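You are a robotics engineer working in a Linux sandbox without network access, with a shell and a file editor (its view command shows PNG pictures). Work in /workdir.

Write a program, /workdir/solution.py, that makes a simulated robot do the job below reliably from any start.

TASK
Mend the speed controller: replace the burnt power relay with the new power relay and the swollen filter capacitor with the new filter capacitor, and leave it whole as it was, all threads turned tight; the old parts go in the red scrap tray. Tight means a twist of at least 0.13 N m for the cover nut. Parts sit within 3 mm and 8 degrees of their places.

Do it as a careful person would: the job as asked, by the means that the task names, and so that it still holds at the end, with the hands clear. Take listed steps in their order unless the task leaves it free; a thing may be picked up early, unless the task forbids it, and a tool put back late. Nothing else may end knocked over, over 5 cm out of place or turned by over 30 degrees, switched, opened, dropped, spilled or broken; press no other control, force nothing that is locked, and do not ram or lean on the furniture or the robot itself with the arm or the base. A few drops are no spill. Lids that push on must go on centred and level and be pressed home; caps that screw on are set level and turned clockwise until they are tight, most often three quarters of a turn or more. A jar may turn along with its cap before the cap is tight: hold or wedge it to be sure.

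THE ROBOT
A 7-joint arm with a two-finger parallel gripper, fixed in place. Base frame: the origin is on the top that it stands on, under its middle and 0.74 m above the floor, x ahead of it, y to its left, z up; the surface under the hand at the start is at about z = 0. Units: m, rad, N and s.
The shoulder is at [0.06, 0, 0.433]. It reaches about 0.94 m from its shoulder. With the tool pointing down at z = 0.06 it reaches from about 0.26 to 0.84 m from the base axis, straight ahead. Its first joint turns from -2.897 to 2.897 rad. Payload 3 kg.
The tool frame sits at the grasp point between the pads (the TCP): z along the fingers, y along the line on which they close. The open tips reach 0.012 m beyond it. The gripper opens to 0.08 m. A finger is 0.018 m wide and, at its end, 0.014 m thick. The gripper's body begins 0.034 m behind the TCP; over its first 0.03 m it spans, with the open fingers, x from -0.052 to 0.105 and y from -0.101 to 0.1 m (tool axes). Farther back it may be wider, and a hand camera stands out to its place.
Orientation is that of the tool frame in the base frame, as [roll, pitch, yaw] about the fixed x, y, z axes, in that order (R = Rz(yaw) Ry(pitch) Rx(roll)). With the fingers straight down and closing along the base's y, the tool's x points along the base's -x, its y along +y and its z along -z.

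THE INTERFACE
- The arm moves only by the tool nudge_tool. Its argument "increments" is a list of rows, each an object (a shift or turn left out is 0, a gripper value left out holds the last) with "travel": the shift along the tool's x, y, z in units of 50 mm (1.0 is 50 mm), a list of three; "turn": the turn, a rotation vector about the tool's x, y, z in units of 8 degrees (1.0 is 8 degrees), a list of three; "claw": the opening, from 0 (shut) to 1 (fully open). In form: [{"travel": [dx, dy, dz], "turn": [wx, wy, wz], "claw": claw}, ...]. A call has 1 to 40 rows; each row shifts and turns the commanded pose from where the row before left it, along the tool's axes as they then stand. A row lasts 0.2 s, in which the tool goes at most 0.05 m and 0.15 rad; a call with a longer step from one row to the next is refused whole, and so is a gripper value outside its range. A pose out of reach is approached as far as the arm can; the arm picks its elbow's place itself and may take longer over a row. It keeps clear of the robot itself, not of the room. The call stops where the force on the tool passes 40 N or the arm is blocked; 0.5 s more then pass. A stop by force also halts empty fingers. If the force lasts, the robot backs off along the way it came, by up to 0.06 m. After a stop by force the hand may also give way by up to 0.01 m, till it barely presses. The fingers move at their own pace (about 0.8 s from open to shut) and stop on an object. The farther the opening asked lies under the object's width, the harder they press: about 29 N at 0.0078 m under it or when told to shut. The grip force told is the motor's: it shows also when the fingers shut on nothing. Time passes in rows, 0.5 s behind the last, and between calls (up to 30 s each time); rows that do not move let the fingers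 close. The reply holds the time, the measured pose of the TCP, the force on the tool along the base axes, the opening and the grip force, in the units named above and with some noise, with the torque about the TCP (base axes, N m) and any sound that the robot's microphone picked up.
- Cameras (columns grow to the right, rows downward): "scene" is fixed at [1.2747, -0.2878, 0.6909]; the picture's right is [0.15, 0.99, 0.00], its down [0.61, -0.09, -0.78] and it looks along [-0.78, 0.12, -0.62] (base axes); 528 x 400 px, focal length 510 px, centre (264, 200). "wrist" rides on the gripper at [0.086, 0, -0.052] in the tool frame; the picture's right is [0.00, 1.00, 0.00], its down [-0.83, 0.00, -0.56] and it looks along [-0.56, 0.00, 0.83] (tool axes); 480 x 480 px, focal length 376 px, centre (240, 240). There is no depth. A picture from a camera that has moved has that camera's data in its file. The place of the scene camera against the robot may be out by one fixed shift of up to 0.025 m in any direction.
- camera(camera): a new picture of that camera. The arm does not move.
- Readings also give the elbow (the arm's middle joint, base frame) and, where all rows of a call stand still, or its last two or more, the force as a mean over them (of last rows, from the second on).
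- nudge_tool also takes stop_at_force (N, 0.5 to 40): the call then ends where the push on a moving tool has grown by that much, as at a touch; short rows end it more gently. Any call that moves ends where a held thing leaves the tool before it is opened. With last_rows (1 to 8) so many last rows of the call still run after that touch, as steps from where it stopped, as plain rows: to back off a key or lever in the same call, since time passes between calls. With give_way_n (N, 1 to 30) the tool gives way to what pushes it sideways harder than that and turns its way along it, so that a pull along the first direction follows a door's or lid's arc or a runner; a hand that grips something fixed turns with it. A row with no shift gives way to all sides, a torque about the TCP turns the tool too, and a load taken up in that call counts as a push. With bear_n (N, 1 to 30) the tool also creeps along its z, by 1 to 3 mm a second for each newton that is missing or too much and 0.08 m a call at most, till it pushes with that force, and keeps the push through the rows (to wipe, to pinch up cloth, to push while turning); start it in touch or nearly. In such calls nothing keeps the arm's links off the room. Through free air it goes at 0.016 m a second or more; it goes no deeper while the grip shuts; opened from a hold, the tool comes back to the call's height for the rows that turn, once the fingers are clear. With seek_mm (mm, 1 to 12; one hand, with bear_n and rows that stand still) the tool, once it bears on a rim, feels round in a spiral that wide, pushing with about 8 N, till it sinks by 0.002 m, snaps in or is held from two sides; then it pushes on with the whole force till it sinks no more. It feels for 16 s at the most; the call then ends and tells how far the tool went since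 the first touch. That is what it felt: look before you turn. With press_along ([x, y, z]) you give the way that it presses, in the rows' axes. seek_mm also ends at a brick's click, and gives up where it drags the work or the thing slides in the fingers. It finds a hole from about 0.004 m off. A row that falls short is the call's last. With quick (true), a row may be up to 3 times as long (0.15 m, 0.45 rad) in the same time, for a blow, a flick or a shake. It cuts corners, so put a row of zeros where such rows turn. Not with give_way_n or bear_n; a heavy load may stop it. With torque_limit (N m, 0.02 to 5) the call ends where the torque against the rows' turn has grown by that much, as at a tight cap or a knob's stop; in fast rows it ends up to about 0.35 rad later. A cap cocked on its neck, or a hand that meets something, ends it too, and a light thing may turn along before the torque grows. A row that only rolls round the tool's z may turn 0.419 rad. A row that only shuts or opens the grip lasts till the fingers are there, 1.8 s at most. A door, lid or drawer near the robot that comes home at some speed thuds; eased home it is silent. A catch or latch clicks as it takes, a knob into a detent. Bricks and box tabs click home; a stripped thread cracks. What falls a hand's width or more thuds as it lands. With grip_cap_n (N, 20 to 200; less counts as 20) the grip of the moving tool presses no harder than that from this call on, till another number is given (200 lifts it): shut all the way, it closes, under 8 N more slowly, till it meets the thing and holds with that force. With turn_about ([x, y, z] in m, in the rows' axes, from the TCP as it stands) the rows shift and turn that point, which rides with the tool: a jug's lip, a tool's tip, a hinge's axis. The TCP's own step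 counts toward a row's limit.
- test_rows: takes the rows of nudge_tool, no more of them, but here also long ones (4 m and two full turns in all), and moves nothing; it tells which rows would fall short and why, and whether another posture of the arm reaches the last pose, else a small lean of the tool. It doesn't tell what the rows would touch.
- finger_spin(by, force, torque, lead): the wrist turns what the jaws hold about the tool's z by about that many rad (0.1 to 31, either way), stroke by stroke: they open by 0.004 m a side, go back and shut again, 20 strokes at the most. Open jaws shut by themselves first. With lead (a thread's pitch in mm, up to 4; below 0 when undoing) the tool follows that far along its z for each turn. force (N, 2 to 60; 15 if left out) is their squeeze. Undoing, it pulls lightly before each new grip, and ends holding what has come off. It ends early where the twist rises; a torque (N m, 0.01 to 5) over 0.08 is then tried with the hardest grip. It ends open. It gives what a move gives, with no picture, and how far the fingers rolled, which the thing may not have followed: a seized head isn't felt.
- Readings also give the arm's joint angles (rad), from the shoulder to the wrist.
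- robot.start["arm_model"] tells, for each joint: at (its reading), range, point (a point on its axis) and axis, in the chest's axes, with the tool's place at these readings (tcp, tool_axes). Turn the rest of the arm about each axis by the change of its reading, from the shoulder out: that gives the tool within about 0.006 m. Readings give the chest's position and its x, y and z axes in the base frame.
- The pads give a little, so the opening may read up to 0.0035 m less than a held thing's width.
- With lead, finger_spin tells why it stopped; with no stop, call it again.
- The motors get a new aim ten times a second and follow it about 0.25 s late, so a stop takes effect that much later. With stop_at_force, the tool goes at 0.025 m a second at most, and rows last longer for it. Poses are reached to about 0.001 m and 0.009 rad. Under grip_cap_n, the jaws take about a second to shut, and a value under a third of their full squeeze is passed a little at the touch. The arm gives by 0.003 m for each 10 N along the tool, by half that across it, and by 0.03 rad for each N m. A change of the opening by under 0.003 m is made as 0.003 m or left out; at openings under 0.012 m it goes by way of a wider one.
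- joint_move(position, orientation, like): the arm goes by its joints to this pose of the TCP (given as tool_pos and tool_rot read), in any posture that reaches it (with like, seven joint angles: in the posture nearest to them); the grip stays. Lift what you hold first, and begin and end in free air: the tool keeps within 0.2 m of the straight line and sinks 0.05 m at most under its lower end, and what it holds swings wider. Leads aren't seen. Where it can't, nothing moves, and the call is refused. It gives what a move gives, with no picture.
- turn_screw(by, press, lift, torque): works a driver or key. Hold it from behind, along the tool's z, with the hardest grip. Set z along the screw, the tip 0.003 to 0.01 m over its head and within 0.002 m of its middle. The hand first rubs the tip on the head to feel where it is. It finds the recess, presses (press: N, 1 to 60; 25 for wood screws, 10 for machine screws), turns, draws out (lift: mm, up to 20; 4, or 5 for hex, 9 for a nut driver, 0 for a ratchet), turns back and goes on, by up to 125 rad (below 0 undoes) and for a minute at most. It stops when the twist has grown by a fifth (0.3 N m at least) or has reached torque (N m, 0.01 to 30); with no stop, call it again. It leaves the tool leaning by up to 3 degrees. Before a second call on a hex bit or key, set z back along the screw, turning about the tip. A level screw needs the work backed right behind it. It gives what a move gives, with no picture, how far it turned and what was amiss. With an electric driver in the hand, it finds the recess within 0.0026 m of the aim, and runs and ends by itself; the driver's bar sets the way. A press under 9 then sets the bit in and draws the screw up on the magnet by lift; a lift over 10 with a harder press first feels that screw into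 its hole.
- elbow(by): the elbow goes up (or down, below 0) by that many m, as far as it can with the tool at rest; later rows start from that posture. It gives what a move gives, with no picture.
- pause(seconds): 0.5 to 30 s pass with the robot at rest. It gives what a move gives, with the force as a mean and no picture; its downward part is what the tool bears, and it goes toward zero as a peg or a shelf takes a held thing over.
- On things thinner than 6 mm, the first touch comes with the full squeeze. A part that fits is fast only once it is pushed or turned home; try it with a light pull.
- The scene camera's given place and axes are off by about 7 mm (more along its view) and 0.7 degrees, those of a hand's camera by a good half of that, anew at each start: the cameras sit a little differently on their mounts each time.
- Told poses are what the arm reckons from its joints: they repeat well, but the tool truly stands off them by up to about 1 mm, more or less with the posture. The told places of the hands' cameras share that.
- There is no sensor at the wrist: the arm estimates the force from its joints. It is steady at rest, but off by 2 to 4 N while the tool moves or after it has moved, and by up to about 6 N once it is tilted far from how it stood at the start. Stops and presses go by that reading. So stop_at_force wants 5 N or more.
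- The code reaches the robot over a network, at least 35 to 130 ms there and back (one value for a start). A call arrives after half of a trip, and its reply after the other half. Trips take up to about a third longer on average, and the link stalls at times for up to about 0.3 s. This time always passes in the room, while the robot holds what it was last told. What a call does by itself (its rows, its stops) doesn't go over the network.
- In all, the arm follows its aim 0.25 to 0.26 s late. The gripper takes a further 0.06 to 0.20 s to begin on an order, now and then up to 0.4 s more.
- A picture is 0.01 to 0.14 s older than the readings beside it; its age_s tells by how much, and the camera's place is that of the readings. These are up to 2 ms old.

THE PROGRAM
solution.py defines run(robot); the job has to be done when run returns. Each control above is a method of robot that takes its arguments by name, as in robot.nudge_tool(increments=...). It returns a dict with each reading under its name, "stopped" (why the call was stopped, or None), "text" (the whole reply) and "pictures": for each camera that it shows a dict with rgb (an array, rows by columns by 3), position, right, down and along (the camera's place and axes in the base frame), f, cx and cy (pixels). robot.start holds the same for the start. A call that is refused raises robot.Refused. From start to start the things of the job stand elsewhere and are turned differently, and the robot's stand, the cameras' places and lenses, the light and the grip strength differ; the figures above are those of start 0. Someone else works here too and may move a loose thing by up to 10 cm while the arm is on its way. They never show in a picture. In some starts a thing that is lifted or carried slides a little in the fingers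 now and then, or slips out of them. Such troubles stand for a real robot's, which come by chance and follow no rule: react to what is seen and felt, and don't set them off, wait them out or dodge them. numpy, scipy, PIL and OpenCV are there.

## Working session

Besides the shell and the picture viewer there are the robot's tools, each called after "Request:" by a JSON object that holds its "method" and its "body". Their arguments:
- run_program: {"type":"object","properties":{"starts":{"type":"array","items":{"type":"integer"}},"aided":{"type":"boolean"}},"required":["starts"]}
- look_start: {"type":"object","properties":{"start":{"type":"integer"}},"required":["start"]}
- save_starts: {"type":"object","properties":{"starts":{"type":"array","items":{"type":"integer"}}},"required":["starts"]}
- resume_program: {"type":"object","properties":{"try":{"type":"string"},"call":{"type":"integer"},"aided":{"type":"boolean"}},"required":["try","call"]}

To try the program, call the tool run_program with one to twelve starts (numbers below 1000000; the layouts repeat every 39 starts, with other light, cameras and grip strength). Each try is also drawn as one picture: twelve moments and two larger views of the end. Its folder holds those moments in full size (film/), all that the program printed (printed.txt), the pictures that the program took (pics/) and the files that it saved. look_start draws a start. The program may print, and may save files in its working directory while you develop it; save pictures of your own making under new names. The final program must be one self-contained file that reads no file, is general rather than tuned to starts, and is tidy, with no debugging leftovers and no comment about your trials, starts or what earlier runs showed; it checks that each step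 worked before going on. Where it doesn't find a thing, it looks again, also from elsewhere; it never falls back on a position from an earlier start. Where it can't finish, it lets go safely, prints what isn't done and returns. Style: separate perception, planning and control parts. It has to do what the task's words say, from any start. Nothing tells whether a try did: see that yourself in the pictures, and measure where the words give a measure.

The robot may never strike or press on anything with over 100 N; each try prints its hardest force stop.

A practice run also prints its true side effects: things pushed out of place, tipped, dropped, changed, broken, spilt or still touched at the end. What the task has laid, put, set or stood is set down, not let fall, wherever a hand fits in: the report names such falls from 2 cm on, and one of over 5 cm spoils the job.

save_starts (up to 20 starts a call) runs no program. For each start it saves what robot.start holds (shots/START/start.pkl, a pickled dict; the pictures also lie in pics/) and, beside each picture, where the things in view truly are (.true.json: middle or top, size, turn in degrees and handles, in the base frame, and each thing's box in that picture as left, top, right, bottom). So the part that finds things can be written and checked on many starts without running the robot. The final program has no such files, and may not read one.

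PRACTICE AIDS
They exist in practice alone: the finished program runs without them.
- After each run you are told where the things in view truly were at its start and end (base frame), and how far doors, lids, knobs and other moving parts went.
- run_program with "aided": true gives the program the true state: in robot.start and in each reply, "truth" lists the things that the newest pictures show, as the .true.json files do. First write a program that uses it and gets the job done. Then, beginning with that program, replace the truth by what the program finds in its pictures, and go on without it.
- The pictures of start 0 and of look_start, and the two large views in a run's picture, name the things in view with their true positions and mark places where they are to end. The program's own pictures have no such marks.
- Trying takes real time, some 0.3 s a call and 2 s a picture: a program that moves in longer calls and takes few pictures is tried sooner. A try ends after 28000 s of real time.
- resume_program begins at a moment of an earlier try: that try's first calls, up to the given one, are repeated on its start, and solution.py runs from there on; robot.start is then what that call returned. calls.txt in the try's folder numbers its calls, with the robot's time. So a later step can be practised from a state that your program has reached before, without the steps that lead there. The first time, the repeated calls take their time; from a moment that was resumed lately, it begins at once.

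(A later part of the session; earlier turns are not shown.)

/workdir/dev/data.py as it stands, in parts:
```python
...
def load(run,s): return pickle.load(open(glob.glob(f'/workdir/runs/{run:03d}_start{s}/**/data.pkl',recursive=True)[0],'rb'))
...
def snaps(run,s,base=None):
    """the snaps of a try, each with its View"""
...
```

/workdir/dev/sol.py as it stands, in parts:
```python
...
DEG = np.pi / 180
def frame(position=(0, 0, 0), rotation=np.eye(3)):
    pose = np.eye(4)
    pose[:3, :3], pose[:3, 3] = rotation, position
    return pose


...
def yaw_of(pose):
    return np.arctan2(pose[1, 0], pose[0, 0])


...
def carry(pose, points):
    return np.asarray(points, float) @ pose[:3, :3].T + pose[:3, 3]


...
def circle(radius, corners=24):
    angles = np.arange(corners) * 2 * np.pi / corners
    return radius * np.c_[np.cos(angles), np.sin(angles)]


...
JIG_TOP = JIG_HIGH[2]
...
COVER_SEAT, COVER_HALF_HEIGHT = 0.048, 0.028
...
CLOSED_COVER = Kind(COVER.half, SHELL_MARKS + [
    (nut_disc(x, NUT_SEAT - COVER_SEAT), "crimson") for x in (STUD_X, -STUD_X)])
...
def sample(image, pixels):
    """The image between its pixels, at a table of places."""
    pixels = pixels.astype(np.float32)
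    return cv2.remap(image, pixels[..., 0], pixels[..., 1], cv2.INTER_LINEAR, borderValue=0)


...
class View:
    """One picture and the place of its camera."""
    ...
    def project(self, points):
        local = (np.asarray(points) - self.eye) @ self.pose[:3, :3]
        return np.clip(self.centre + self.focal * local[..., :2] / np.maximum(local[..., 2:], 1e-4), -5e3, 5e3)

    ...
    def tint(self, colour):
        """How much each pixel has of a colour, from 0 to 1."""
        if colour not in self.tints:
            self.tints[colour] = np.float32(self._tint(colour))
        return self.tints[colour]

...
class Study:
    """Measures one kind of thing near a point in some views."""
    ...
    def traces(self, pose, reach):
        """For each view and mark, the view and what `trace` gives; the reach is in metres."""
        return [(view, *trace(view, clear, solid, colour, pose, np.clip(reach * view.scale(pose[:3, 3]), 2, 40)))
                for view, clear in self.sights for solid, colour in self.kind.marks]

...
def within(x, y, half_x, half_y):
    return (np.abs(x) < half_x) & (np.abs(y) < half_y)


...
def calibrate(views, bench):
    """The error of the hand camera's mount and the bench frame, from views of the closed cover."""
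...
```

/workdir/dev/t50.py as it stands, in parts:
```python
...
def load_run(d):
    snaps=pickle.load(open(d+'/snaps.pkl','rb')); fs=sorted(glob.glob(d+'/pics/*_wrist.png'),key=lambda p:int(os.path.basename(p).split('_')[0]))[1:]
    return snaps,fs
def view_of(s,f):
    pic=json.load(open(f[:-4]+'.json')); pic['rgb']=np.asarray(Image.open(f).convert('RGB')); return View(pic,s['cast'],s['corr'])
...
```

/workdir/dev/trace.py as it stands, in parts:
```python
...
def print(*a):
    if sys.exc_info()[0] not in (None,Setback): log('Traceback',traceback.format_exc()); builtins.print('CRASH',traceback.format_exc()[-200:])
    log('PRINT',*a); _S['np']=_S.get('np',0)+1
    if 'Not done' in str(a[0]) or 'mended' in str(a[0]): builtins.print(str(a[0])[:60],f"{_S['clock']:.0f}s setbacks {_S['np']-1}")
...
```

```bash
cd /workdir && cat dev/t52.py | head -40; cat runs/049_start171/calls.txt | head -30 | cut -c1-150; cat runs/049_start171/pics/016_wrist.json | head -c 600; ls runs/049_start171
```

```text
from t50 import *
def world_of(s):
    w=World(); w.bench=s['bench']; w.leaflet=s['leaflet']
    for t in w.things: t.pose,t.in_hand,t.fitted=s['world'][t.name]
    return w
def full_view(s,f,w):
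    v=view_of(s,f); v.blind=np.unpackbits(s['blind'])[:480*480].reshape(480,480).astype(np.uint8)
    if w.cover.pose is not None: v.shade(v.on_cover,Block(w.cover.pose,-COVER.half-0.004,COVER.half+0.004).edge_points())
    if w.tray.pose is not None: v.mark_tray(w.tray.pose)
    return v
if __name__=='__main__':
  rows=[]
  for d in sorted(glob.glob('runs/041_start12*')):
    snaps,fs=load_run(d)
    TT=[t for s in snaps[-9:] for t in s['truth'] if t['name']=='cover nut' and t['centre'][2]<0.06]
    if not TT: print(d,'none'); continue
    T=TT[-1]; p=np.array(T['centre']); w=world_of(snaps[-1]); nut=w.nuts[0]; nut.pose=None
    V=[full_view(s,f,w) for s,f in list(zip(snaps,fs))[-9:]]
    print(d,T['centre'],T['tilt'],'in tray',carry(inverse(w.tray.pose),p)*1000)
    for name,vs,near in (('ov1',V[:3],None),('ov2',V[3:6],None),('c1',V[6:7],p+0.004),('c3',V[6:],p+0.004)):
        r=look_for(nut,vs,w,near)
        if r is None: print('  ',name,None); continue
        st=study_of(nut,r[:3,3],vs,w); nut.pose=r
        print('  ',name,(r[:3,3]-p)*1000,'up',r[2,2].round(2),'like',np.round(st.likeness(r),2),'m',round(st.matched(r),2),'gone',[has_gone(nut,x,w) for x in (V[:3],V[3:6],V[-1:])]); nut.pose=None
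    a=[]
    for v in V:
        c=v.project(p); h=0.06*v.scale(p)
        if min(c)<0 or max(c)>470: continue
        M=np.float32([[80/h,0,80-c[0]*80/h],[0,80/h,80-c[1]*80/h]])
        cl=v.clear(w.obstacles([nut]),'crimson',p); t=v.tint('crimson')
        a.append(cv2.warpAffine(np.uint8(np.dstack([(1-cl)*120,t*255,t*255])),M,(160,160)))
    a=a[-7:]; rows.append(np.hstack(a+[a[0]*0]*(7-len(a))))
  cv2.imwrite('tmp/m2.png',np.vstack(rows))
1 1.0 s nudge_tool
2 1.0 s camera
3 3.7 s joint_move
4 4.5 s nudge_tool
5 4.5 s camera
6 6.2 s joint_move
7 7.0 s nudge_tool
8 7.0 s camera
9 8.9 s joint_move
10 9.7 s nudge_tool
11 9.7 s camera
12 18.9 s joint_move
13 19.6 s nudge_tool
14 19.7 s camera
15 22.5 s joint_move
16 23.2 s nudge_tool
17 23.3 s camera
18 26.2 s joint_move
19 26.9 s nudge_tool
20 26.9 s camera
21 29.8 s joint_move
22 30.5 s nudge_tool
23 30.6 s camera
24 31.8 s joint_move
25 32.5 s nudge_tool
26 32.5 s camera
27 34.0 s nudge_tool
28 34.8 s nudge_tool
29 35.6 s nudge_tool
30 37.1 s nudge_tool
{"position": [0.7424, 0.0309, 0.2222], "right": [0.009, -1.0, -0.0017], "down": [-0.8271, -0.0083, 0.562], "along": [-0.562, -0.0036, -0.8272], "f": 375.6, "cx": 240.0, "cy": 240.0, "age_s": 0.04}calls.txt
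film
film.png
log.txt
pics
printed.txt
snaps.pkl
solution.py
state0.pkl
state287.pkl
```

```bash
cd /workdir && cat dev/t50.py | head -30; cat dev/trace.py | head -90
```

```text
import sys,pickle,glob,os,json; sys.path.insert(0,'/workdir/dev')
from sol import *
from PIL import Image
np.set_printoptions(precision=3,suppress=True,linewidth=200)
def load_run(d):
    snaps=pickle.load(open(d+'/snaps.pkl','rb')); fs=sorted(glob.glob(d+'/pics/*_wrist.png'),key=lambda p:int(os.path.basename(p).split('_')[0]))[1:]
    return snaps,fs
def view_of(s,f):
    pic=json.load(open(f[:-4]+'.json')); pic['rgb']=np.asarray(Image.open(f).convert('RGB')); return View(pic,s['cast'],s['corr'])
if __name__=='__main__':
  for d in sorted(glob.glob('runs/03[47]_start*')):
    snaps,fs=load_run(d); N=[];T=[]
    if len(snaps)!=len(fs): print(d,len(snaps),len(fs)); continue
    for s,f in list(zip(snaps,fs))[9:60]:
        if 'overview' not in s['by'] or s['world']['first nut'][2] or s['world']['scrap tray'][0] is None or s['world']['first nut'][0] is None: continue
        v=view_of(s,f); n=v.project(carry(s['world']['first nut'][0],np.c_[circle(0.007,12),np.full(12,0.0065)])); t=v.project(carry(s['world']['scrap tray'][0],np.c_[circle(0.012,12),np.full(12,-0.007)]))
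        if min(n.min(),t.min())<5 or max(n.max(),t.max())>330: continue
        N.append(np.median(sample(v.rgb,n[None])[0],0)); T.append(np.median(sample(v.rgb,t[None])[0],0))
    if N:
        n,t=np.median(N,0),np.median(T,0); print(d[5:],len(N),'nut',n.round(2),(n/n[0])[1:],'tray',t.round(2),(t/t[0])[1:],'lnB/G',np.log(n[2]/n[1]).round(3),np.log(t[2]/t[1]).round(3))


# ---- development tail ----
import pickle,os,sys,time,traceback,copy,builtins
RESUMES={915:('045_start142',502)}
STOP_AFTER=None
_L=open('log.txt','w',buffering=1); _S=dict(calls=0,clock=0,truth={},depth=0,snaps=[],rep=None,last=None)
np.set_printoptions(precision=1,suppress=True,linewidth=200)
def log(*a): builtins.print(f"{_S['calls']:4d} {_S['clock']:6.1f} "+'  '*_S['depth']+' '.join(str(x) for x in a),file=_L)
def print(*a):
    if sys.exc_info()[0] not in (None,Setback): log('Traceback',traceback.format_exc()); builtins.print('CRASH',traceback.format_exc()[-200:])
    log('PRINT',*a); _S['np']=_S.get('np',0)+1
    if 'Not done' in str(a[0]) or 'mended' in str(a[0]): builtins.print(str(a[0])[:60],f"{_S['clock']:.0f}s setbacks {_S['np']-1}")
NAMES={'cover':'vented cover','first nut':'cover nut','second nut':'cover nut','burnt relay':'burnt power relay','swollen capacitor':'swollen filter capacitor','new relay':'new power relay','new capacitor':'new filter capacitor','scrap tray':'scrap tray'}
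class Spy:
    def __init__(s,r): s.r=r; s.start=r.start; s.Refused=r.Refused
    def __getattr__(s,n):
        def f(**k):
            try: rep=getattr(s.r,n)(**k)
            except s.r.Refused as e: log('! REFUSED',n,str(e)[:80],k if n=='joint_move' else ''); raise
            _S['calls']+=1; _S['clock']=rep.get('clock',_S['clock'])
            if n=='camera': _S['truth']=rep.get('truth') or []
            else:
                _S['last']=rep
                if rep['stopped'] or rep.get('heard') or 'short' in rep['text']: log('!',n,(rep['stopped'] or '')[:70],rep.get('heard') or '','SHORT '+rep['text'][:200] if 'short' in rep['text'] else '','F',rep['wrist_force'],'z',rep['tool_pos'][2],'o',rep['opening'])
            return rep
        return f
def B(p):
    w=_S['rep'].world
    if p is None: return 'None'
    if w.bench is None: return str(p[:3,3]*1000)
    l=inverse(w.bench)@p; return f'{l[:3,3]*1000} up{np.degrees(np.arccos(np.clip(l[2,2],-1,1))):.0f} yaw{yaw_of(l)/DEG:.0f}'
def err(th,pose=None):
    pose=pose if pose is not None else (th.pose if th.in_hand is None else _S['rep'].hand.arm.pose@th.in_hand)
    if pose is None: return f'{th.name} LOST'
    c=[t for t in _S['truth'] if t['name']==NAMES[th.name]]
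    if not c: return f'{th.name} {B(pose)}'
    p=pose[:3,3]+(0.007*pose[:3,2] if th.kind is COVER else 0); t=min(c,key=lambda t:np.linalg.norm(p-t['centre']))
    return f"{th.name} {B(pose)} err{(p-t['centre'])*1000} t{t['tilt']}"
def wrap(cls,name,after=None):
    f=getattr(cls,name)
    def g(self,*a,**k):
        log(name,*[x.name for x in a if isinstance(x,Thing)]); _S['depth']+=1
        try:
            r=f(self,*a,**k)
            if after: log('=',after(self,r,*a,**k))
            return r
        finally: _S['depth']-=1
    setattr(cls,name,g)
def post(cls,name,after):
    f=getattr(cls,name)
    def g(self,*a,**k):
        r=f(self,*a,**k); t=after(self,r,*a,**k)
        if t: log(name,t)
        return r
    setattr(cls,name,g)
def _snap(s,v):
    w=s.world; _S['snaps'].append(dict(call=_S['calls'],by=[f.name for f in traceback.extract_stack() if f.name not in ('g','<lambda>')][-7:-1],tool=s.arm.pose,q=s.arm.posture,opening=s.arm.opening,truth=_S['truth'],cast=s.cast,corr=s.correction,blind=np.packbits(v.blind),
        world={t.name:(t.pose,t.in_hand,t.fitted) for t in w.things},bench=w.bench,leaflet=w.leaflet))
post(Scout,'snap',_snap)
post(Study,'matched',lambda s,r,p:_S.update(m=round(r,2)))
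for n in ('pick','put_down','lay_better','let_go','plug_in','refit_cover','unscrew','start_nut','tighten','take_upright'): wrap(Mechanic,n)
wrap(Scout,'find_bench',lambda s,r:f"{s.correction[:3,3]*1000} m{_S['m']} cast {s.cast.round(2).tolist()}")
post(Scout,'take_stock',lambda s,r,v:' | '.join(err(t) for t in s.world.loose()))
wrap(Scout,'inspect',lambda s,r,t:err(t))
post(Scout,'recheck',lambda s,r,t:f"{err(t)} m{_S['m']}")
post(Scout,'measure_load',lambda s,r:(lambda t:f"{t.in_hand[:3,3]*1000} pitch{np.degrees(np.arctan2(t.in_hand[0,2],-t.in_hand[2,2])):.1f} m{r:.2f} {err(t)}")(s.world.held()))
post(Scout,'measure_fixture',lambda s,r,k,p,*a:f"{B(r)} moved {None if r is None else (r-p)[:3,3]*1000} m{_S['m']}")
post(Hand,'lower',lambda s,r,g,*a,**k:f"left {r*1000:.1f} off{(s.arm.pose-g)[:2,3]*1000} F{_S['last']['wrist_force']}")
post(Hand,'grip',lambda s,r,t,g:f"o{s.arm.opening} f{_S['last']['finger_force']} tilt{np.degrees(np.arcsin(s.arm.pose[2,0])):.0f} askew{g.askew/DEG:.0f} planned{g.in_hand[:3,3]*1000}")
post(Hand,'release',lambda s,r:f"{B(s.arm.pose)}")
post(Mechanic,'creep',lambda s,r,*a:' '.join(f'{x*100:.0f}' for x in r))
post(Mechanic,'pull',lambda s,r:f"{r}")
post(Mechanic,'stroke',lambda s,r,k,p,a,b:f"{b:.1f} off{(s.arm.pose-s.arm.aim)[:3,3]*1000} F{_S['last']['wrist_force']} o{s.arm.opening}")
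post(TaskPlanner,'strokes',lambda s,r,*a:f"tilt{r.tilt/DEG:.0f} span{r.span:.1f}")
post(Mechanic,'resisting_twist',lambda s,r,*a:f"{r:.3f}")
_iw=is_worn
def is_worn(p,v):
    x=_iw(p,v); log('worn',x); return x
DROP=0.0
_tr=Hand.travel
def travel(s,goal):
    load=s.world.held()
    if 'rng' not in _S: _S['rng']=np.random.default_rng(int(_S['start']['pictures']['wrist']['rgb'].sum())+SEED)
    g=_S['rng']
    if load and g.random()<DROP and _S.get('drops',0)<6:
        _S['drops']=_S.get('drops',0)+1
        r=s.planner.route(s.arm.posture,goal,s.arm.opening); k=g.integers(len(r))
        for pose,q in r[:k]: s.arm.swing([pose],q)
        q=s.arm.posture+(r[k][1]-s.arm.posture)*g.random(); pose=s.planner.kinematics.forward(q[None])[0][0]
```

```bash
cd /workdir && cat > dev/t65.py <<'E'
from t50 import *
d='runs/049_start171'; snaps,fs=load_run(d)
for k in (0,8):
    S=snaps[k+3:k+8]; V=[view_of(s,f) for s,f in zip(S,fs[k+3:k+8])]
    for v,s in zip(V,S): v.blind=np.unpackbits(s['blind'])[:480*480].reshape(480,480).astype(np.uint8)
    print([s['by'][-2:] for s in S],S[0]['cast'],S[0]['bench'][:3,3],yaw_of(S[0]['bench'])/DEG)
    c,b,m=calibrate(V,S[0]['bench']); print(c[:3,3],b[:3,3],yaw_of(b)/DEG,m)
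    rows=[[],[]]
    for v in V:
        im=np.uint8(np.clip(v.rgb,0,255))[...,::-1].copy()
        for _,pts,out,found,n in Study([v],CLOSED_COVER,b[:3,3]+0.05*Z).traces(b@frame((0,0,COVER_SEAT)),0.001):
            print(len(pts),n,end=' | ')
            for p in found: cv2.circle(im,tuple(np.int32(p).tolist()),1,(0,255,0),-1)
        print()
        rows[0].append(im); rows[1].append(cv2.cvtColor(np.uint8(v.tint('slate')*255),cv2.COLOR_GRAY2BGR))
    if k==0: cv2.imwrite('tmp/m.png',cv2.resize(np.vstack([np.hstack(r) for r in rows]),None,fx=0.75,fy=0.75))
E
OMP_NUM_THREADS=1 python3 dev/t65.py; for r in 47 49 46 45 44; do grep -h "cast" runs/0${r}_*/log.txt 2>/dev/null | cut -c1-90; done | head -60
```

```text
[['find_bench', 'look_from'], ['find_bench', 'look_from'], ['find_bench', 'look_from'], ['find_bench', 'look_from'], ['find_bench', 'look_from']] [0.91  1.009 1.08 ] [0.655 0.03  0.   ] 180.0
[ 0.003  0.004 -0.008] [0.661 0.034 0.   ] 179.9492950607443 0.6779812416257258
51 157 | 95 116 | 59 79 | 131 131 | 
52 160 | 66 111 | 96 96 | 99 99 | 
44 160 | 60 110 | 125 125 | 73 77 | 
103 160 | 108 115 | 103 103 | 99 99 | 
88 129 | 38 70 | 82 82 | 60 60 | 
[['find_bench', 'look_from'], ['find_bench', 'look_from'], ['find_bench', 'look_from'], ['find_bench', 'look_from'], ['find_bench', 'look_from']] [0.912 1.009 1.078] [0.655 0.035 0.   ] 180.0
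[ 0.003  0.003 -0.007] [0.661 0.034 0.   ] 179.86334691650603 0.6550956831330663
45 157 | 91 117 | 54 79 | 132 132 | 
33 160 | 72 114 | 98 98 | 102 102 | 
26 160 | 59 110 | 125 125 | 68 77 | 
100 160 | 100 112 | 101 101 | 96 96 | 
90 133 | 42 69 | 81 81 | 64 64 | 
  26   33.8     = [-1.2 -1.1 -2.2] m0.22 cast [0.99, 1.01, 0.99]
  26   34.8     = [ 1.5 -3.8  2.6] m0.11 cast [1.0, 1.02, 0.98]
  26   32.3     = [-0.3 -1.2  8.1] m0.31 cast [1.03, 1.01, 0.96]
  26   29.4     = [ 2.4 -5.2  1.8] m0.77 cast [0.98, 0.99, 1.03]
  26   33.6     = [-0.8 -4.2  8.3] m0.0 cast [1.08, 0.99, 0.93]
  26   32.6     = [ 1.7 -1.6  1.1] m0.1 cast [0.97, 0.99, 1.04]
  26   33.2     = [-3.1  0.2 -1.7] m0.79 cast [0.97, 1.02, 1.02]
  26   30.6     = [ 1.2  2.1 -6.5] m0.81 cast [0.98, 1.0, 1.01]
  26   33.6     = [ 2.4  0.8 -2.4] m0.8 cast [0.99, 1.0, 1.01]
  26   35.3     = [-0.1 -0.6  8.7] m0.77 cast [0.98, 1.01, 1.01]
  26   30.1     = [-1.4 -0.1  5.7] m0.9 cast [0.99, 0.99, 1.01]
  26   34.0     = [ 1.5 -1.7  1.2] m0.03 cast [1.03, 1.01, 0.97]
  26   36.0     = [-1.9 -2.4 -2.4] m0.96 cast [1.02, 1.01, 0.97]
  26   32.3     = [ 5.2  1.1 -0. ] m0.84 cast [0.99, 0.99, 1.01]
  26   34.4     = [-1.6  0.1 -1.3] m0.12 cast [1.02, 1.0, 0.98]
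  26   30.1     = [-1.1  1.4 -2.7] m0.28 cast [1.04, 1.01, 0.95]
  26   35.5     = [-5.7  0.7  2.3] m0.79 cast [0.95, 1.01, 1.04]
  26   32.2     = [-2.9 -0.9  0. ] m0.26 cast [0.97, 0.99, 1.04]
  26   33.7     = [-0.9  4.2 -3.7] m0.82 cast [0.98, 1.0, 1.02]
  26   30.9     = [-2.1 -1.1 -8.5] m0.16 cast [0.99, 1.0, 1.0]
  26   32.2     = [ 6.8 -6.1  6.8] m0.89 cast [1.01, 1.0, 0.99]
  26   28.4     = [-1.8 -4.8  5.8] m0.83 cast [1.0, 1.0, 1.01]
  26   36.5     = [-2.9  0.8  4. ] m0.26 cast [1.02, 1.0, 0.98]
  26   32.4     = [ 1.6 -1.5  1.1] m0.08 cast [0.97, 0.99, 1.04]
  26   28.9     = [-5.1 -2.1 -0.1] m0.8 cast [1.02, 1.0, 0.98]
  26   31.6     = [-0.8 -0.8 -2.6] m0.9 cast [0.97, 1.0, 1.03]
  26   34.6     = [ 3.1 -5.1 -0.1] m0.78 cast [1.05, 0.99, 0.96]
  26   34.8     = [-0.3 -0.4 -5.5] m0.25 cast [1.02, 1.0, 0.98]
  26   32.7     = [-3.  -0.  -1.7] m0.79 cast [0.97, 1.02, 1.02]
```

View /workdir/tmp/m.png

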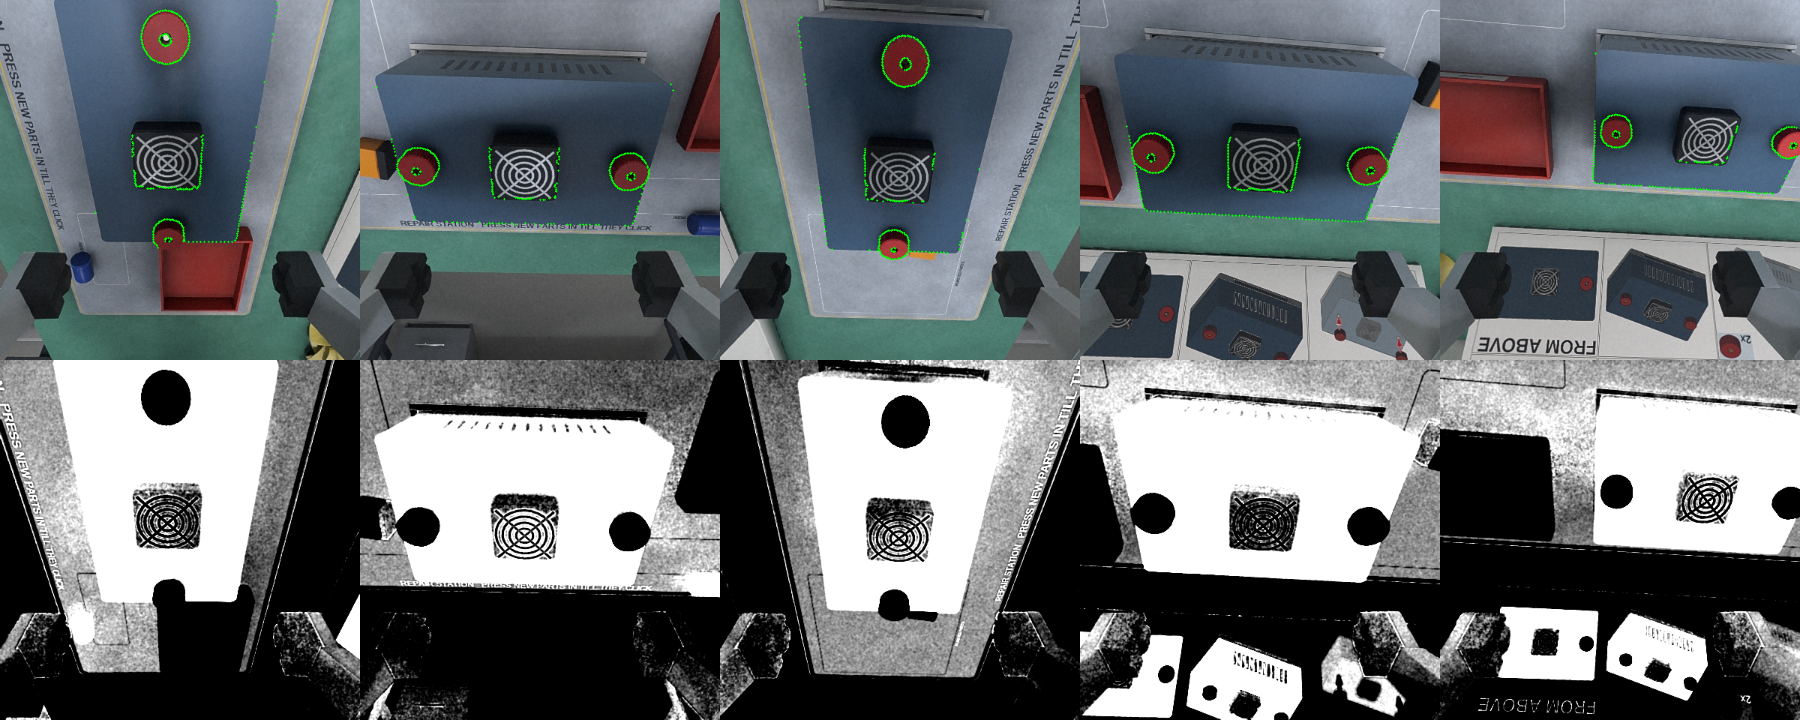

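```bash
cd /workdir && cat > dev/t66.py <<'E'
from t50 import *
def pic(f):
    p=json.load(open(f[:-4]+'.json')); p['rgb']=np.asarray(Image.open(f).convert('RGB')); return p
def data():
    seen=set()
    for d in sorted(glob.glob('runs/0[34]*_start*'),reverse=True):
        if not os.path.exists(d+'/snaps.pkl') or d.split('start')[1] in seen: continue
        snaps,fs=load_run(d)
        if len(snaps)<9 or len(snaps)!=len(fs) or 'find_bench' not in snaps[0]['by']: continue
        seen.add(d.split('start')[1]); yield d,snaps,fs
if __name__=='__main__':
  R=[]
  for d,snaps,fs in data():
    cast=snaps[5]['cast']; b=snaps[5]['bench']; J=[];C=[];G=[]
    x,y=np.meshgrid(np.linspace(-0.29,0.29,60),np.linspace(-0.11,0.1,22)); P=carry(b,np.dstack([x,y,0*x+JIG_TOP])); keep=~within(x,y,0.14,0.08)
    for f in fs[:8]:
        v=View(pic(f),cast); px=v.project(P); ok=keep&(px.min(-1)>2)&(px.max(-1)<478)&(px[...,1]<330); c=sample(v.rgb,px)[ok]; J.append(c[1-c.min(1)/(c.max(1)+1)<0.25])
        C.append(sample(v.rgb,v.project(carry(b,np.array([[(sx*0.04,sy*0.035,0.076) for sx in (1,-1) for sy in (1,-1)]]))))[0])
    j=np.median(np.vstack(J),0); jo=np.median(np.vstack(J[:3]),0); jc=np.median(np.vstack(J[3:]),0); c=np.vstack(C); c=np.median(c[c.min(1)>0],0); f=lambda c:(c[2]-c[0])/(c.max()+6)
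    R.append((f(j),f'{d[5:]:15} cast {cast} jig {j.round()} {j/j.mean()} slate ov {f(jo):.3f} close {f(jc):.3f} cover {f(c):.3f} cover/jig {c/j/(c/j).mean()}',j/j.mean()))
  for r in sorted(R,key=lambda r:r[0]): print(r[1])
  print(len(R),np.median([r[2] for r in R],0))
E
OMP_NUM_THREADS=1 python3 dev/t66.py; cat tmp/draw2.log
```

```text
045_start148    cast [0.983 1.005 1.013] jig [133. 133. 131.] [1.004 1.004 0.993] slate ov -0.011 close 0.013 cover 0.287 cover/jig [0.813 1.002 1.185]
044_start138    cast [0.995 1.004 1.002] jig [158. 158. 157.] [1.005 1.001 0.994] slate ov -0.001 close 0.003 cover 0.256 cover/jig [0.843 0.984 1.173]
037_start112    cast [1.012 1.    0.988] jig [156. 155. 154.] [1.004 1.001 0.995] slate ov -0.005 close -0.010 cover 0.269 cover/jig [0.828 1.006 1.166]
034_start99     cast [0.983 1.006 1.011] jig [152. 152. 151.] [1.003 1.001 0.995] slate ov -0.004 close 0.006 cover 0.303 cover/jig [0.8   1.007 1.193]
037_start108    cast [1.009 1.01  0.981] jig [168. 167. 167.] [1.004 0.999 0.997] slate ov -0.009 close -0.005 cover 0.270 cover/jig [0.826 1.012 1.162]
032_start83     cast [1.013 1.007 0.98 ] jig [131. 131. 130.] [1.004 0.999 0.997] slate ov -0.008 close -0.006 cover 0.279 cover/jig [0.819 1.007 1.173]
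049_start1029   cast [1.002 1.015 0.983] jig [125. 125. 124.] [1.003 1.002 0.996] slate ov -0.005 close -0.005 cover 0.264 cover/jig [0.835 0.993 1.171]
049_start183    cast [1.08  0.987 0.933] jig [142. 141. 141.] [1.004 0.999 0.997] slate ov -0.003 close -0.020 cover 0.253 cover/jig [0.839 1.009 1.152]
045_start157    cast [0.946 1.01  1.044] jig [163. 163. 162.] [1.002 1.003 0.995] slate ov -0.007 close -0.005 cover 0.274 cover/jig [0.823 1.009 1.168]
041_start120    cast [1.02 0.99 0.99] jig [167. 167. 166.] [1.002 1.002 0.996] slate ov -0.002 close -0.000 cover 0.275 cover/jig [0.83  0.992 1.178]
032_start86     cast [1.028 0.994 0.978] jig [169. 168. 168.] [1.002 1.001 0.997] slate ov -0.003 close -0.002 cover 0.265 cover/jig [0.835 0.997 1.168]
045_start149    cast [0.991 0.998 1.011] jig [171. 171. 170.] [1.002 1.001 0.997] slate ov -0.002 close 0.004 cover 0.271 cover/jig [0.829 1.003 1.169]
044_start146    cast [1.023 0.996 0.981] jig [157. 157. 156.] [1.002 1.001 0.997] slate ov -0.002 close -0.004 cover 0.288 cover/jig [0.813 1.007 1.179]
041_start124    cast [1.004 0.997 1.   ] jig [134. 134. 134.] [1.003 1.    0.997] slate ov -0.003 close -0.002 cover 0.280 cover/jig [0.823 0.995 1.182]
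034_start96     cast [0.981 0.996 1.023] jig [170. 170. 170.] [1.002 1.001 0.997] slate ov -0.003 close -0.004 cover 0.266 cover/jig [0.835 0.995 1.17 ]
049_start168    cast [0.979 0.989 1.032] jig [132. 132. 132.] [1.001 1.003 0.996] slate ov -0.006 close 0.010 cover 0.281 cover/jig [0.821 0.997 1.182]
042_start128    cast [1.009 1.002 0.989] jig [158. 158. 157.] [1.001 1.001 0.997] slate ov 0.001 close -0.005 cover 0.272 cover/jig [0.831 0.997 1.172]
032_start82     cast [0.983 0.998 1.019] jig [195. 195. 195.] [1.002 1.    0.998] slate ov -0.000 close 0.001 cover 0.258 cover/jig [0.843 0.999 1.159]
037_start105    cast [1.033 1.006 0.96 ] jig [127. 126. 126.] [1.003 0.998 0.999] slate ov -0.004 close 0.001 cover 0.242 cover/jig [0.85  1.    1.149]
034_start92     cast [1.041 0.997 0.963] jig [140. 140. 139.] [1.001 1.001 0.998] slate ov -0.004 close -0.017 cover 0.283 cover/jig [0.821 0.997 1.181]
049_start1027   cast [0.993 1.015 0.992] jig [145. 145. 145.] [1.002 0.998 0.999] slate ov 0.004 close -0.005 cover 0.253 cover/jig [0.839 1.011 1.15 ]
049_start1035   cast [1.027 1.009 0.964] jig [161. 161. 161.] [1.002 1.    0.999] slate ov -0.004 close -0.000 cover 0.254 cover/jig [0.843 0.997 1.16 ]
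044_start139    cast [1.012 1.004 0.985] jig [156. 156. 155.] [1.001 1.001 0.998] slate ov -0.005 close -0.002 cover 0.277 cover/jig [0.828 0.997 1.176]
042_start127    cast [1.043 0.995 0.962] jig [158. 157. 157.] [1.002 0.999 0.999] slate ov -0.003 close 0.005 cover 0.269 cover/jig [0.837 0.991 1.172]
034_start100    cast [1.023 1.009 0.968] jig [159. 159. 159.] [1.001 1.001 0.998] slate ov -0.001 close -0.006 cover 0.290 cover/jig [0.815 1.002 1.183]
032_start87     cast [1.048 1.008 0.944] jig [160. 160. 159.] [1.001 1.001 0.998] slate ov -0.001 close -0.001 cover 0.251 cover/jig [0.846 0.997 1.157]
034_start95     cast [1.038 0.992 0.969] jig [165. 165. 165.] [1.001 1.001 0.998] slate ov 0.002 close -0.003 cover 0.246 cover/jig [0.852 0.993 1.156]
044_start136    cast [0.974 0.99  1.037] jig [151. 151. 150.] [1.    1.002 0.998] slate ov -0.001 close 0.015 cover 0.258 cover/jig [0.846 0.986 1.168]
032_start89     cast [0.972 1.002 1.027] jig [143. 144. 143.] [1.    1.001 0.998] slate ov -0.001 close -0.013 cover 0.266 cover/jig [0.835 0.996 1.169]
032_start84     cast [0.931 0.998 1.07 ] jig [170. 170. 170.] [1.    1.002 0.998] slate ov -0.003 close -0.001 cover 0.274 cover/jig [0.829 1.002 1.169]
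034_start98     cast [1.053 0.988 0.96 ] jig [162. 162. 162.] [1.001 1.001 0.998] slate ov -0.003 close -0.002 cover 0.257 cover/jig [0.848 0.982 1.17 ]
037_start109    cast [0.99  0.997 1.013] jig [148. 148. 148.] [1.002 0.999 0.999] slate ov 0.001 close 0.005 cover 0.242 cover/jig [0.849 1.007 1.144]
032_start78     cast [1.021 0.995 0.984] jig [158. 158. 158.] [1.001 1.    0.999] slate ov -0.001 close -0.015 cover 0.267 cover/jig [0.837 0.992 1.17 ]
032_start81     cast [1.006 0.998 0.995] jig [144. 144. 143.] [1.    1.002 0.998] slate ov -0.001 close 0.002 cover 0.274 cover/jig [0.827 1.003 1.17 ]
042_start129    cast [0.99  1.004 1.006] jig [159. 158. 158.] [1.001 0.999 0.999] slate ov -0.001 close 0.001 cover 0.278 cover/jig [0.825 1.    1.174]
037_start103    cast [1.036 1.005 0.959] jig [138. 138. 138.] [1.001 1.001 0.999] slate ov -0.000 close -0.010 cover 0.262 cover/jig [0.836 1.003 1.161]
034_start93     cast [1.013 0.998 0.99 ] jig [175. 175. 175.] [1.001 1.    0.999] slate ov 0.003 close -0.010 cover 0.289 cover/jig [0.82  1.002 1.178]
041_start122    cast [1.033 0.99  0.977] jig [160. 160. 160.] [1.001 0.999 1.   ] slate ov -0.003 close 0.010 cover 0.273 cover/jig [0.83  1.005 1.166]
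041_start121    cast [1.011 0.998 0.99 ] jig [119. 119. 118.] [1.001 1.    0.999] slate ov 0.002 close -0.026 cover 0.260 cover/jig [0.834 1.003 1.162]
032_start85     cast [1.076 0.996 0.928] jig [202. 202. 202.] [1.    1.002 0.998] slate ov -0.001 close -0.017 cover 0.257 cover/jig [0.843 1.002 1.155]
043_start134    cast [1.024 0.986 0.989] jig [144. 143. 143.] [1.001 0.999 1.   ] slate ov 0.002 close -0.017 cover 0.272 cover/jig [0.828 1.003 1.169]
044_start141    cast [1.021 0.998 0.981] jig [154. 154. 154.] [1.    1.001 0.999] slate ov -0.003 close 0.008 cover 0.281 cover/jig [0.822 1.005 1.172]
044_start137    cast [0.981 1.    1.018] jig [158. 159. 158.] [1.    1.002 0.998] slate ov 0.002 close -0.008 cover 0.303 cover/jig [0.806 1.006 1.188]
044_start143    cast [1.023 0.996 0.98 ] jig [157. 158. 157.] [1.    1.002 0.999] slate ov 0.000 close 0.012 cover 0.294 cover/jig [0.82  0.989 1.191]
037_start104    cast [0.975 0.989 1.036] jig [150. 150. 149.] [1.    1.    0.999] slate ov -0.003 close 0.007 cover 0.297 cover/jig [0.811 1.005 1.185]
048_start1030   cast [1.046 0.982 0.973] jig [140. 140. 139.] [1.    1.001 0.999] slate ov 0.000 close 0.004 cover 0.270 cover/jig [0.827 1.006 1.166]
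034_start91     cast [1.056 1.019 0.925] jig [153. 153. 153.] [1. 1. 1.] slate ov 0.002 close -0.017 cover 0.262 cover/jig [0.834 1.008 1.158]
044_start145    cast [1.052 0.993 0.955] jig [154. 154. 154.] [1.    1.001 0.999] slate ov -0.004 close -0.005 cover 0.256 cover/jig [0.842 1.    1.158]
045_start153    cast [1.023 1.005 0.972] jig [155. 155. 155.] [1.001 0.999 1.   ] slate ov -0.001 close -0.009 cover 0.287 cover/jig [0.818 1.007 1.175]
045_start154    cast [0.991 0.995 1.015] jig [155. 155. 155.] [1.001 0.999 1.   ] slate ov 0.003 close -0.001 cover 0.261 cover/jig [0.841 0.998 1.161]
037_start102    cast [1.017 1.004 0.979] jig [160. 160. 160.] [1.001 0.999 1.   ] slate ov 0.000 close -0.001 cover 0.244 cover/jig [0.848 1.008 1.144]
037_start113    cast [1.004 1.004 0.992] jig [142. 142. 142.] [0.999 1.001 0.999] slate ov 0.002 close -0.004 cover 0.253 cover/jig [0.845 0.999 1.156]
032_start79     cast [1.038 1.007 0.955] jig [141. 141. 141.] [1. 1. 1.] slate ov 0.005 close 0.001 cover 0.232 cover/jig [0.858 1.    1.142]
043_start135    cast [0.996 1.    1.005] jig [123. 124. 123.] [0.999 1.002 0.999] slate ov 0.005 close 0.008 cover 0.255 cover/jig [0.837 1.008 1.155]
044_start144    cast [0.971 0.998 1.031] jig [129. 129. 129.] [1. 1. 1.] slate ov 0.003 close 0.001 cover 0.276 cover/jig [0.828 1.001 1.171]
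042_start126    cast [0.99 1.   1.01] jig [117. 117. 117.] [0.999 1.001 1.   ] slate ov -0.003 close 0.006 cover 0.265 cover/jig [0.834 0.998 1.168]
045_start151    cast [0.992 0.995 1.014] jig [158. 158. 158.] [1.    0.999 1.   ] slate ov -0.000 close 0.014 cover 0.248 cover/jig [0.849 0.999 1.152]
037_start107    cast [0.981 1.01  1.009] jig [160. 160. 160.] [0.999 1.001 1.   ] slate ov -0.001 close 0.001 cover 0.283 cover/jig [0.821 1.005 1.174]
034_start101    cast [0.965 0.998 1.037] jig [140. 141. 141.] [0.999 1.001 1.   ] slate ov -0.000 close 0.005 cover 0.279 cover/jig [0.829 0.991 1.18 ]
045_start142    cast [0.974 0.989 1.037] jig [162. 162. 162.] [1.    0.999 1.001] slate ov -0.001 close 0.003 cover 0.261 cover/jig [0.84  1.001 1.159]
045_start152    cast [1.025 1.009 0.966] jig [130. 130. 130.] [0.999 1.    1.   ] slate ov 0.004 close -0.005 cover 0.281 cover/jig [0.823 1.002 1.175]
042_start131    cast [0.976 1.011 1.013] jig [121. 121. 121.] [0.999 1.001 1.   ] slate ov 0.002 close -0.002 cover 0.280 cover/jig [0.823 0.997 1.18 ]
043_start133    cast [0.981 1.004 1.015] jig [179. 179. 179.] [0.999 1.001 1.   ] slate ov -0.001 close -0.001 cover 0.254 cover/jig [0.849 0.994 1.157]
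044_start140    cast [1.    0.996 1.005] jig [177. 177. 177.] [0.999 1.    1.001] slate ov -0.002 close 0.004 cover 0.256 cover/jig [0.849 0.99  1.16 ]
037_start111    cast [0.995 0.998 1.006] jig [147. 147. 147.] [0.999 1.    1.001] slate ov 0.001 close 0.008 cover 0.277 cover/jig [0.826 1.005 1.169]
041_start123    cast [0.952 0.992 1.056] jig [163. 163. 163.] [0.999 1.001 1.   ] slate ov -0.000 close -0.003 cover 0.312 cover/jig [0.799 1.012 1.189]
042_start130    cast [0.946 1.01  1.044] jig [154. 154. 154.] [1.    0.999 1.001] slate ov 0.001 close 0.009 cover 0.266 cover/jig [0.837 1.002 1.161]
034_start94     cast [1.043 0.985 0.972] jig [135. 135. 135.] [0.999 1.    1.001] slate ov 0.004 close -0.003 cover 0.256 cover/jig [0.842 1.    1.159]
045_start156    cast [1.039 1.008 0.953] jig [159. 160. 159.] [0.999 1.001 1.   ] slate ov 0.003 close 0.007 cover 0.279 cover/jig [0.826 1.004 1.17 ]
032_start80     cast [1.012 1.007 0.982] jig [142. 142. 142.] [0.999 1.    1.001] slate ov 0.003 close 0.008 cover 0.250 cover/jig [0.849 0.997 1.154]
043_start132    cast [0.934 1.007 1.059] jig [135. 135. 135.] [0.999 1.    1.001] slate ov 0.001 close 0.011 cover 0.270 cover/jig [0.828 1.013 1.16 ]
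034_start97     cast [0.993 0.986 1.02 ] jig [135. 135. 135.] [0.999 0.999 1.001] slate ov 0.003 close -0.011 cover 0.247 cover/jig [0.849 0.999 1.152]
032_start88     cast [1.028 1.005 0.967] jig [176. 176. 176.] [0.999 0.999 1.001] slate ov 0.001 close -0.010 cover 0.262 cover/jig [0.839 1.005 1.156]
034_start90     cast [1.01  1.018 0.972] jig [122. 122. 123.] [0.999 1.    1.001] slate ov 0.005 close -0.004 cover 0.245 cover/jig [0.848 1.002 1.149]
037_start110    cast [1.054 1.03  0.916] jig [156. 156. 157.] [0.998 1.    1.001] slate ov 0.003 close -0.007 cover 0.237 cover/jig [0.857 0.999 1.144]
045_start150    cast [0.976 1.012 1.012] jig [147. 148. 148.] [0.998 1.001 1.002] slate ov 0.000 close 0.004 cover 0.255 cover/jig [0.842 1.008 1.151]
045_start155    cast [1.017 0.998 0.985] jig [149. 149. 150.] [0.997 1.    1.002] slate ov 0.000 close 0.008 cover 0.275 cover/jig [0.828 1.012 1.161]
037_start106    cast [0.989 1.    1.012] jig [152. 152. 153.] [0.997 1.    1.003] slate ov 0.004 close -0.007 cover 0.281 cover/jig [0.827 1.001 1.172]
045_start147    cast [0.967 1.017 1.016] jig [128. 129. 130.] [0.992 1.001 1.006] slate ov 0.006 close 0.009 cover 0.265 cover/jig [0.839 1.007 1.155]
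049_start171    cast [0.91  1.009 1.08 ] jig [133. 140. 150.] [0.943 0.993 1.064] slate ov 0.108 close 0.104 cover 0.372 cover/jig [0.814 0.999 1.187]
80 [1.    1.001 0.999]
0 nut2/12 nut2/12 cov2/13 rel2/11 x rel2/7 rel1/6 rel1/11 cap2/8 cap3/8 cap1/11 cov2/13 nut2/15 nut2/15 79s slow24
1 nut2/12 nut2/12 cov2/13 rel2/11 x x rel1/5 rel1/6 rel2/11 cap2/8 cap1/6 cap1/11 cov2/13 nut1/15 nut2/15 97s slow32
2 nut2/12 nut2/13 cov2/13 rel2/11 x rel3/13 rel3/8 rel1/11 cap2/8 x cap1/5 cap1/6 cap1/11 cov2/13 nut2/15 nut2/15 75s slow7
3 nut2/12 nut2/12 cov2/12 rel2/11 rel1/6 rel1/11 cap2/8 cap2/8 cap1/11 cov2/12 nut2/15 nut2/15 74s slow22
4 nut2/12 nut2/12 cov2/13 rel2/11 x rel1/5 rel3/8 rel2/11 cap2/8 cap3/8 cap2/11 cov2/13 nut2/15 nut1/15 42s slow3
5 nut2/12 nut2/12 cov2/12 rel2/8 rel2/6 rel1/11 cap2/8 x cap1/5 cap3/8 cap1/11 cov2/13 nut2/15 nut1/15 47s slow7
6 nut1/12 nut2/12 cov2/13 rel2/11 x rel3/8 rel3/10 rel2/11 cap2/8 x cap1/5 cap1/6 cap1/11 cov2/13 nut1/15 nut2/15 71s slow6
7 nut2/12 nut2/12 cov2/13 rel2/11 x rel1/5 rel3/8 rel1/11 cap2/8 cap3/8 cap2/11 cov2/13 nut1/15 nut2/15 54s slow11
8 nut2/12 nut2/12 cov2/13 rel2/11 rel4/13 rel2/11 cap2/8 cap1/6 cap1/11 cov2/13 nut2/15 nut2/15 83s slow12
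9 nut2/12 nut2/12 cov2/13 rel2/11 rel1/6 rel2/11 cap2/8 x cap1/5 cap1/6 cap1/11 cov2/13 nut2/15 nut2/15 101s slow18
10 nut2/12 nut2/12 cov2/13 rel2/11 x rel2/7 rel3/8 rel1/11 cap2/8 x cap1/5 cap3/8 cap2/11 cov2/13 nut1/15 nut2/15 105s slow9
11 nut2/12 nut2/12 cov2/12 rel2/11 x x rel1/5 rel1/6 rel1/11 cap2/8 cap2/11 cov2/12 nut2/15 nut2/15 115s slow4
12 nut2/12 nut2/12 cov2/13 rel2/11 x x rel3/8 rel3/8 rel2/11 cap2/8 x cap1/5 cap1/6 cap1/11 cov2/13 nut2/15 nut2/15 84s slow9
13 nut2/12 nut2/12 cov2/13 rel2/11 x rel3/8 rel3/8 rel1/11 cap2/8 cap1/11 cov2/13 nut2/15 nut2/15 52s slow8
14 nut2/12 nut2/12 cov2/14 rel2/11 x rel3/13 rel3/8 rel1/11 cap2/9 cap3/8 cap1/11 cov2/12 nut2/15 nut1/15 82s slow14
15 nut1/12 nut2/12 ROOM rel2/5 cov2/12 rel2/11 x rel1/5 rel3/8 rel1/11 cap2/8 cap3/8 cap1/11 cov2/12 nut1/15 nut1/15 121s slow16
16 nut1/12 nut2/12 cov2/12 rel2/11 rel4/13 rel2/11 cap2/8 cap3/8 cap1/11 cov2/12 nut1/15 nut2/15 58s slow8
17 nut2/12 nut2/12 cov2/12 rel2/11 rel1/6 rel1/11 cap2/9 cap3/8 cap1/11 cov2/12 nut1/15 nut2/15 48s slow6
18 nut2/12 nut2/12 cov2/13 rel2/11 x rel3/10 rel3/8 rel1/11 cap2/8 cap4/13 cap1/11 cov4/14 nut2/15 nut2/15 71s slow26
19 nut2/12 nut2/12 cov2/13 rel2/11 x rel3/8 rel3/8 rel2/11 cap2/8 cap2/6 cap1/11 cov2/13 nut2/15 nut2/15 38s slow2
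20 nut1/12 nut2/12 cov2/12 rel2/11 x x rel3/8 rel3/8 rel2/11 cap2/8 cap4/13 cap1/11 cov2/12 nut1/15 nut2/15 60s slow6
21 nut2/12 nut2/12 cov2/13 rel2/8 x x rel2/9 rel3/8 rel2/11 cap2/8 cap2/6 cap1/11 cov2/13 nut2/15 nut2/15 56s slow3
22 nut2/12 nut2/12 cov2/13 rel2/11 x rel1/5 rel3/8 rel2/11 cap2/8 cap3/13 cap2/11 cov2/13 nut2/15 nut2/15 46s slow5
23 nut2/12 nut2/12 cov2/13 rel2/11 x rel2/7 rel4/13 rel1/11 cap2/11 cap3/8 cap1/11 cov2/13 nut2/15 nut2/15 48s slow5
24 nut2/12 nut2/12 cov2/13 rel2/11 x x rel1/5 rel3/8 rel1/11 cap2/8 cap2/11 cov2/13 nut1/15 nut1/15 50s slow5
25 nut2/12 nut2/12 cov2/13 rel2/11 x x rel2/7 rel1/6 rel1/11 cap2/8 cap2/11 cov2/13 nut1/15 nut2/15 55s slow6
26 nut2/12 nut2/12 cov4/14 rel2/11 x rel2/7 rel1/6 rel1/11 cap2/8 cap4/13 cap1/11 cov4/14 nut1/15 nut2/15 45s slow3
27 nut2/12 nut2/12 cov2/14 rel2/11 x rel1/5 rel3/8 rel1/11 cap2/8 x cap1/5 cap1/6 cap1/11 cov2/14 nut2/15 nut2/15 45s slow7
28 nut2/12 nut2/12 cov2/13 rel2/11 x rel1/5 rel3/13 rel1/11 cap2/8 cap3/8 cap2/11 cov2/13 nut2/15 nut2/15 39s slow4
29 nut2/12 nut2/12 cov2/13 rel2/11 x rel3/13 rel3/8 rel1/11 cap2/8 x cap1/5 cap1/6 cap1/11 cov2/13 nut2/15 nut2/15 56s slow6
30 nut2/12 nut2/12 cov3/15 rel2/11 x rel3/8 rel1/6 rel1/11 cap2/8 cap4/16 cap2/11 cov3/15 nut2/15 nut2/15 64s slow13
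31 nut2/12 nut2/12 cov2/13 rel2/11 x rel1/5 rel1/6 rel1/11 cap2/8 x cap1/5 cap1/6 cap1/11 cov2/13 nut1/15 nut2/15 43s slow2
32 nut1/12 nut2/12 cov2/12 rel2/11 rel3/8 rel2/11 cap2/8 cap4/13 cap1/11 cov2/12 nut1/15 nut2/15 42s slow6
33 nut2/12 nut2/12 cov2/13 rel2/11 x rel3/10 rel3/8 rel2/11 cap2/9 x cap1/5 cap3/8 cap1/11 cov2/13 nut1/15 nut1/15 49s slow4
34 nut2/12 nut2/12 cov2/12 rel2/11 x rel2/7 rel1/6 rel1/11 cap2/8 cap4/13 cap2/11 cov3/15 nut1/15 nut2/15 42s slow3
35 nut2/12 nut2/12 cov2/13 rel2/11 x x rel2/7 rel3/10 rel2/11 cap2/8 x cap1/5 cap3/8 cap1/11 cov2/13 nut1/15 nut2/15 47s slow4
```

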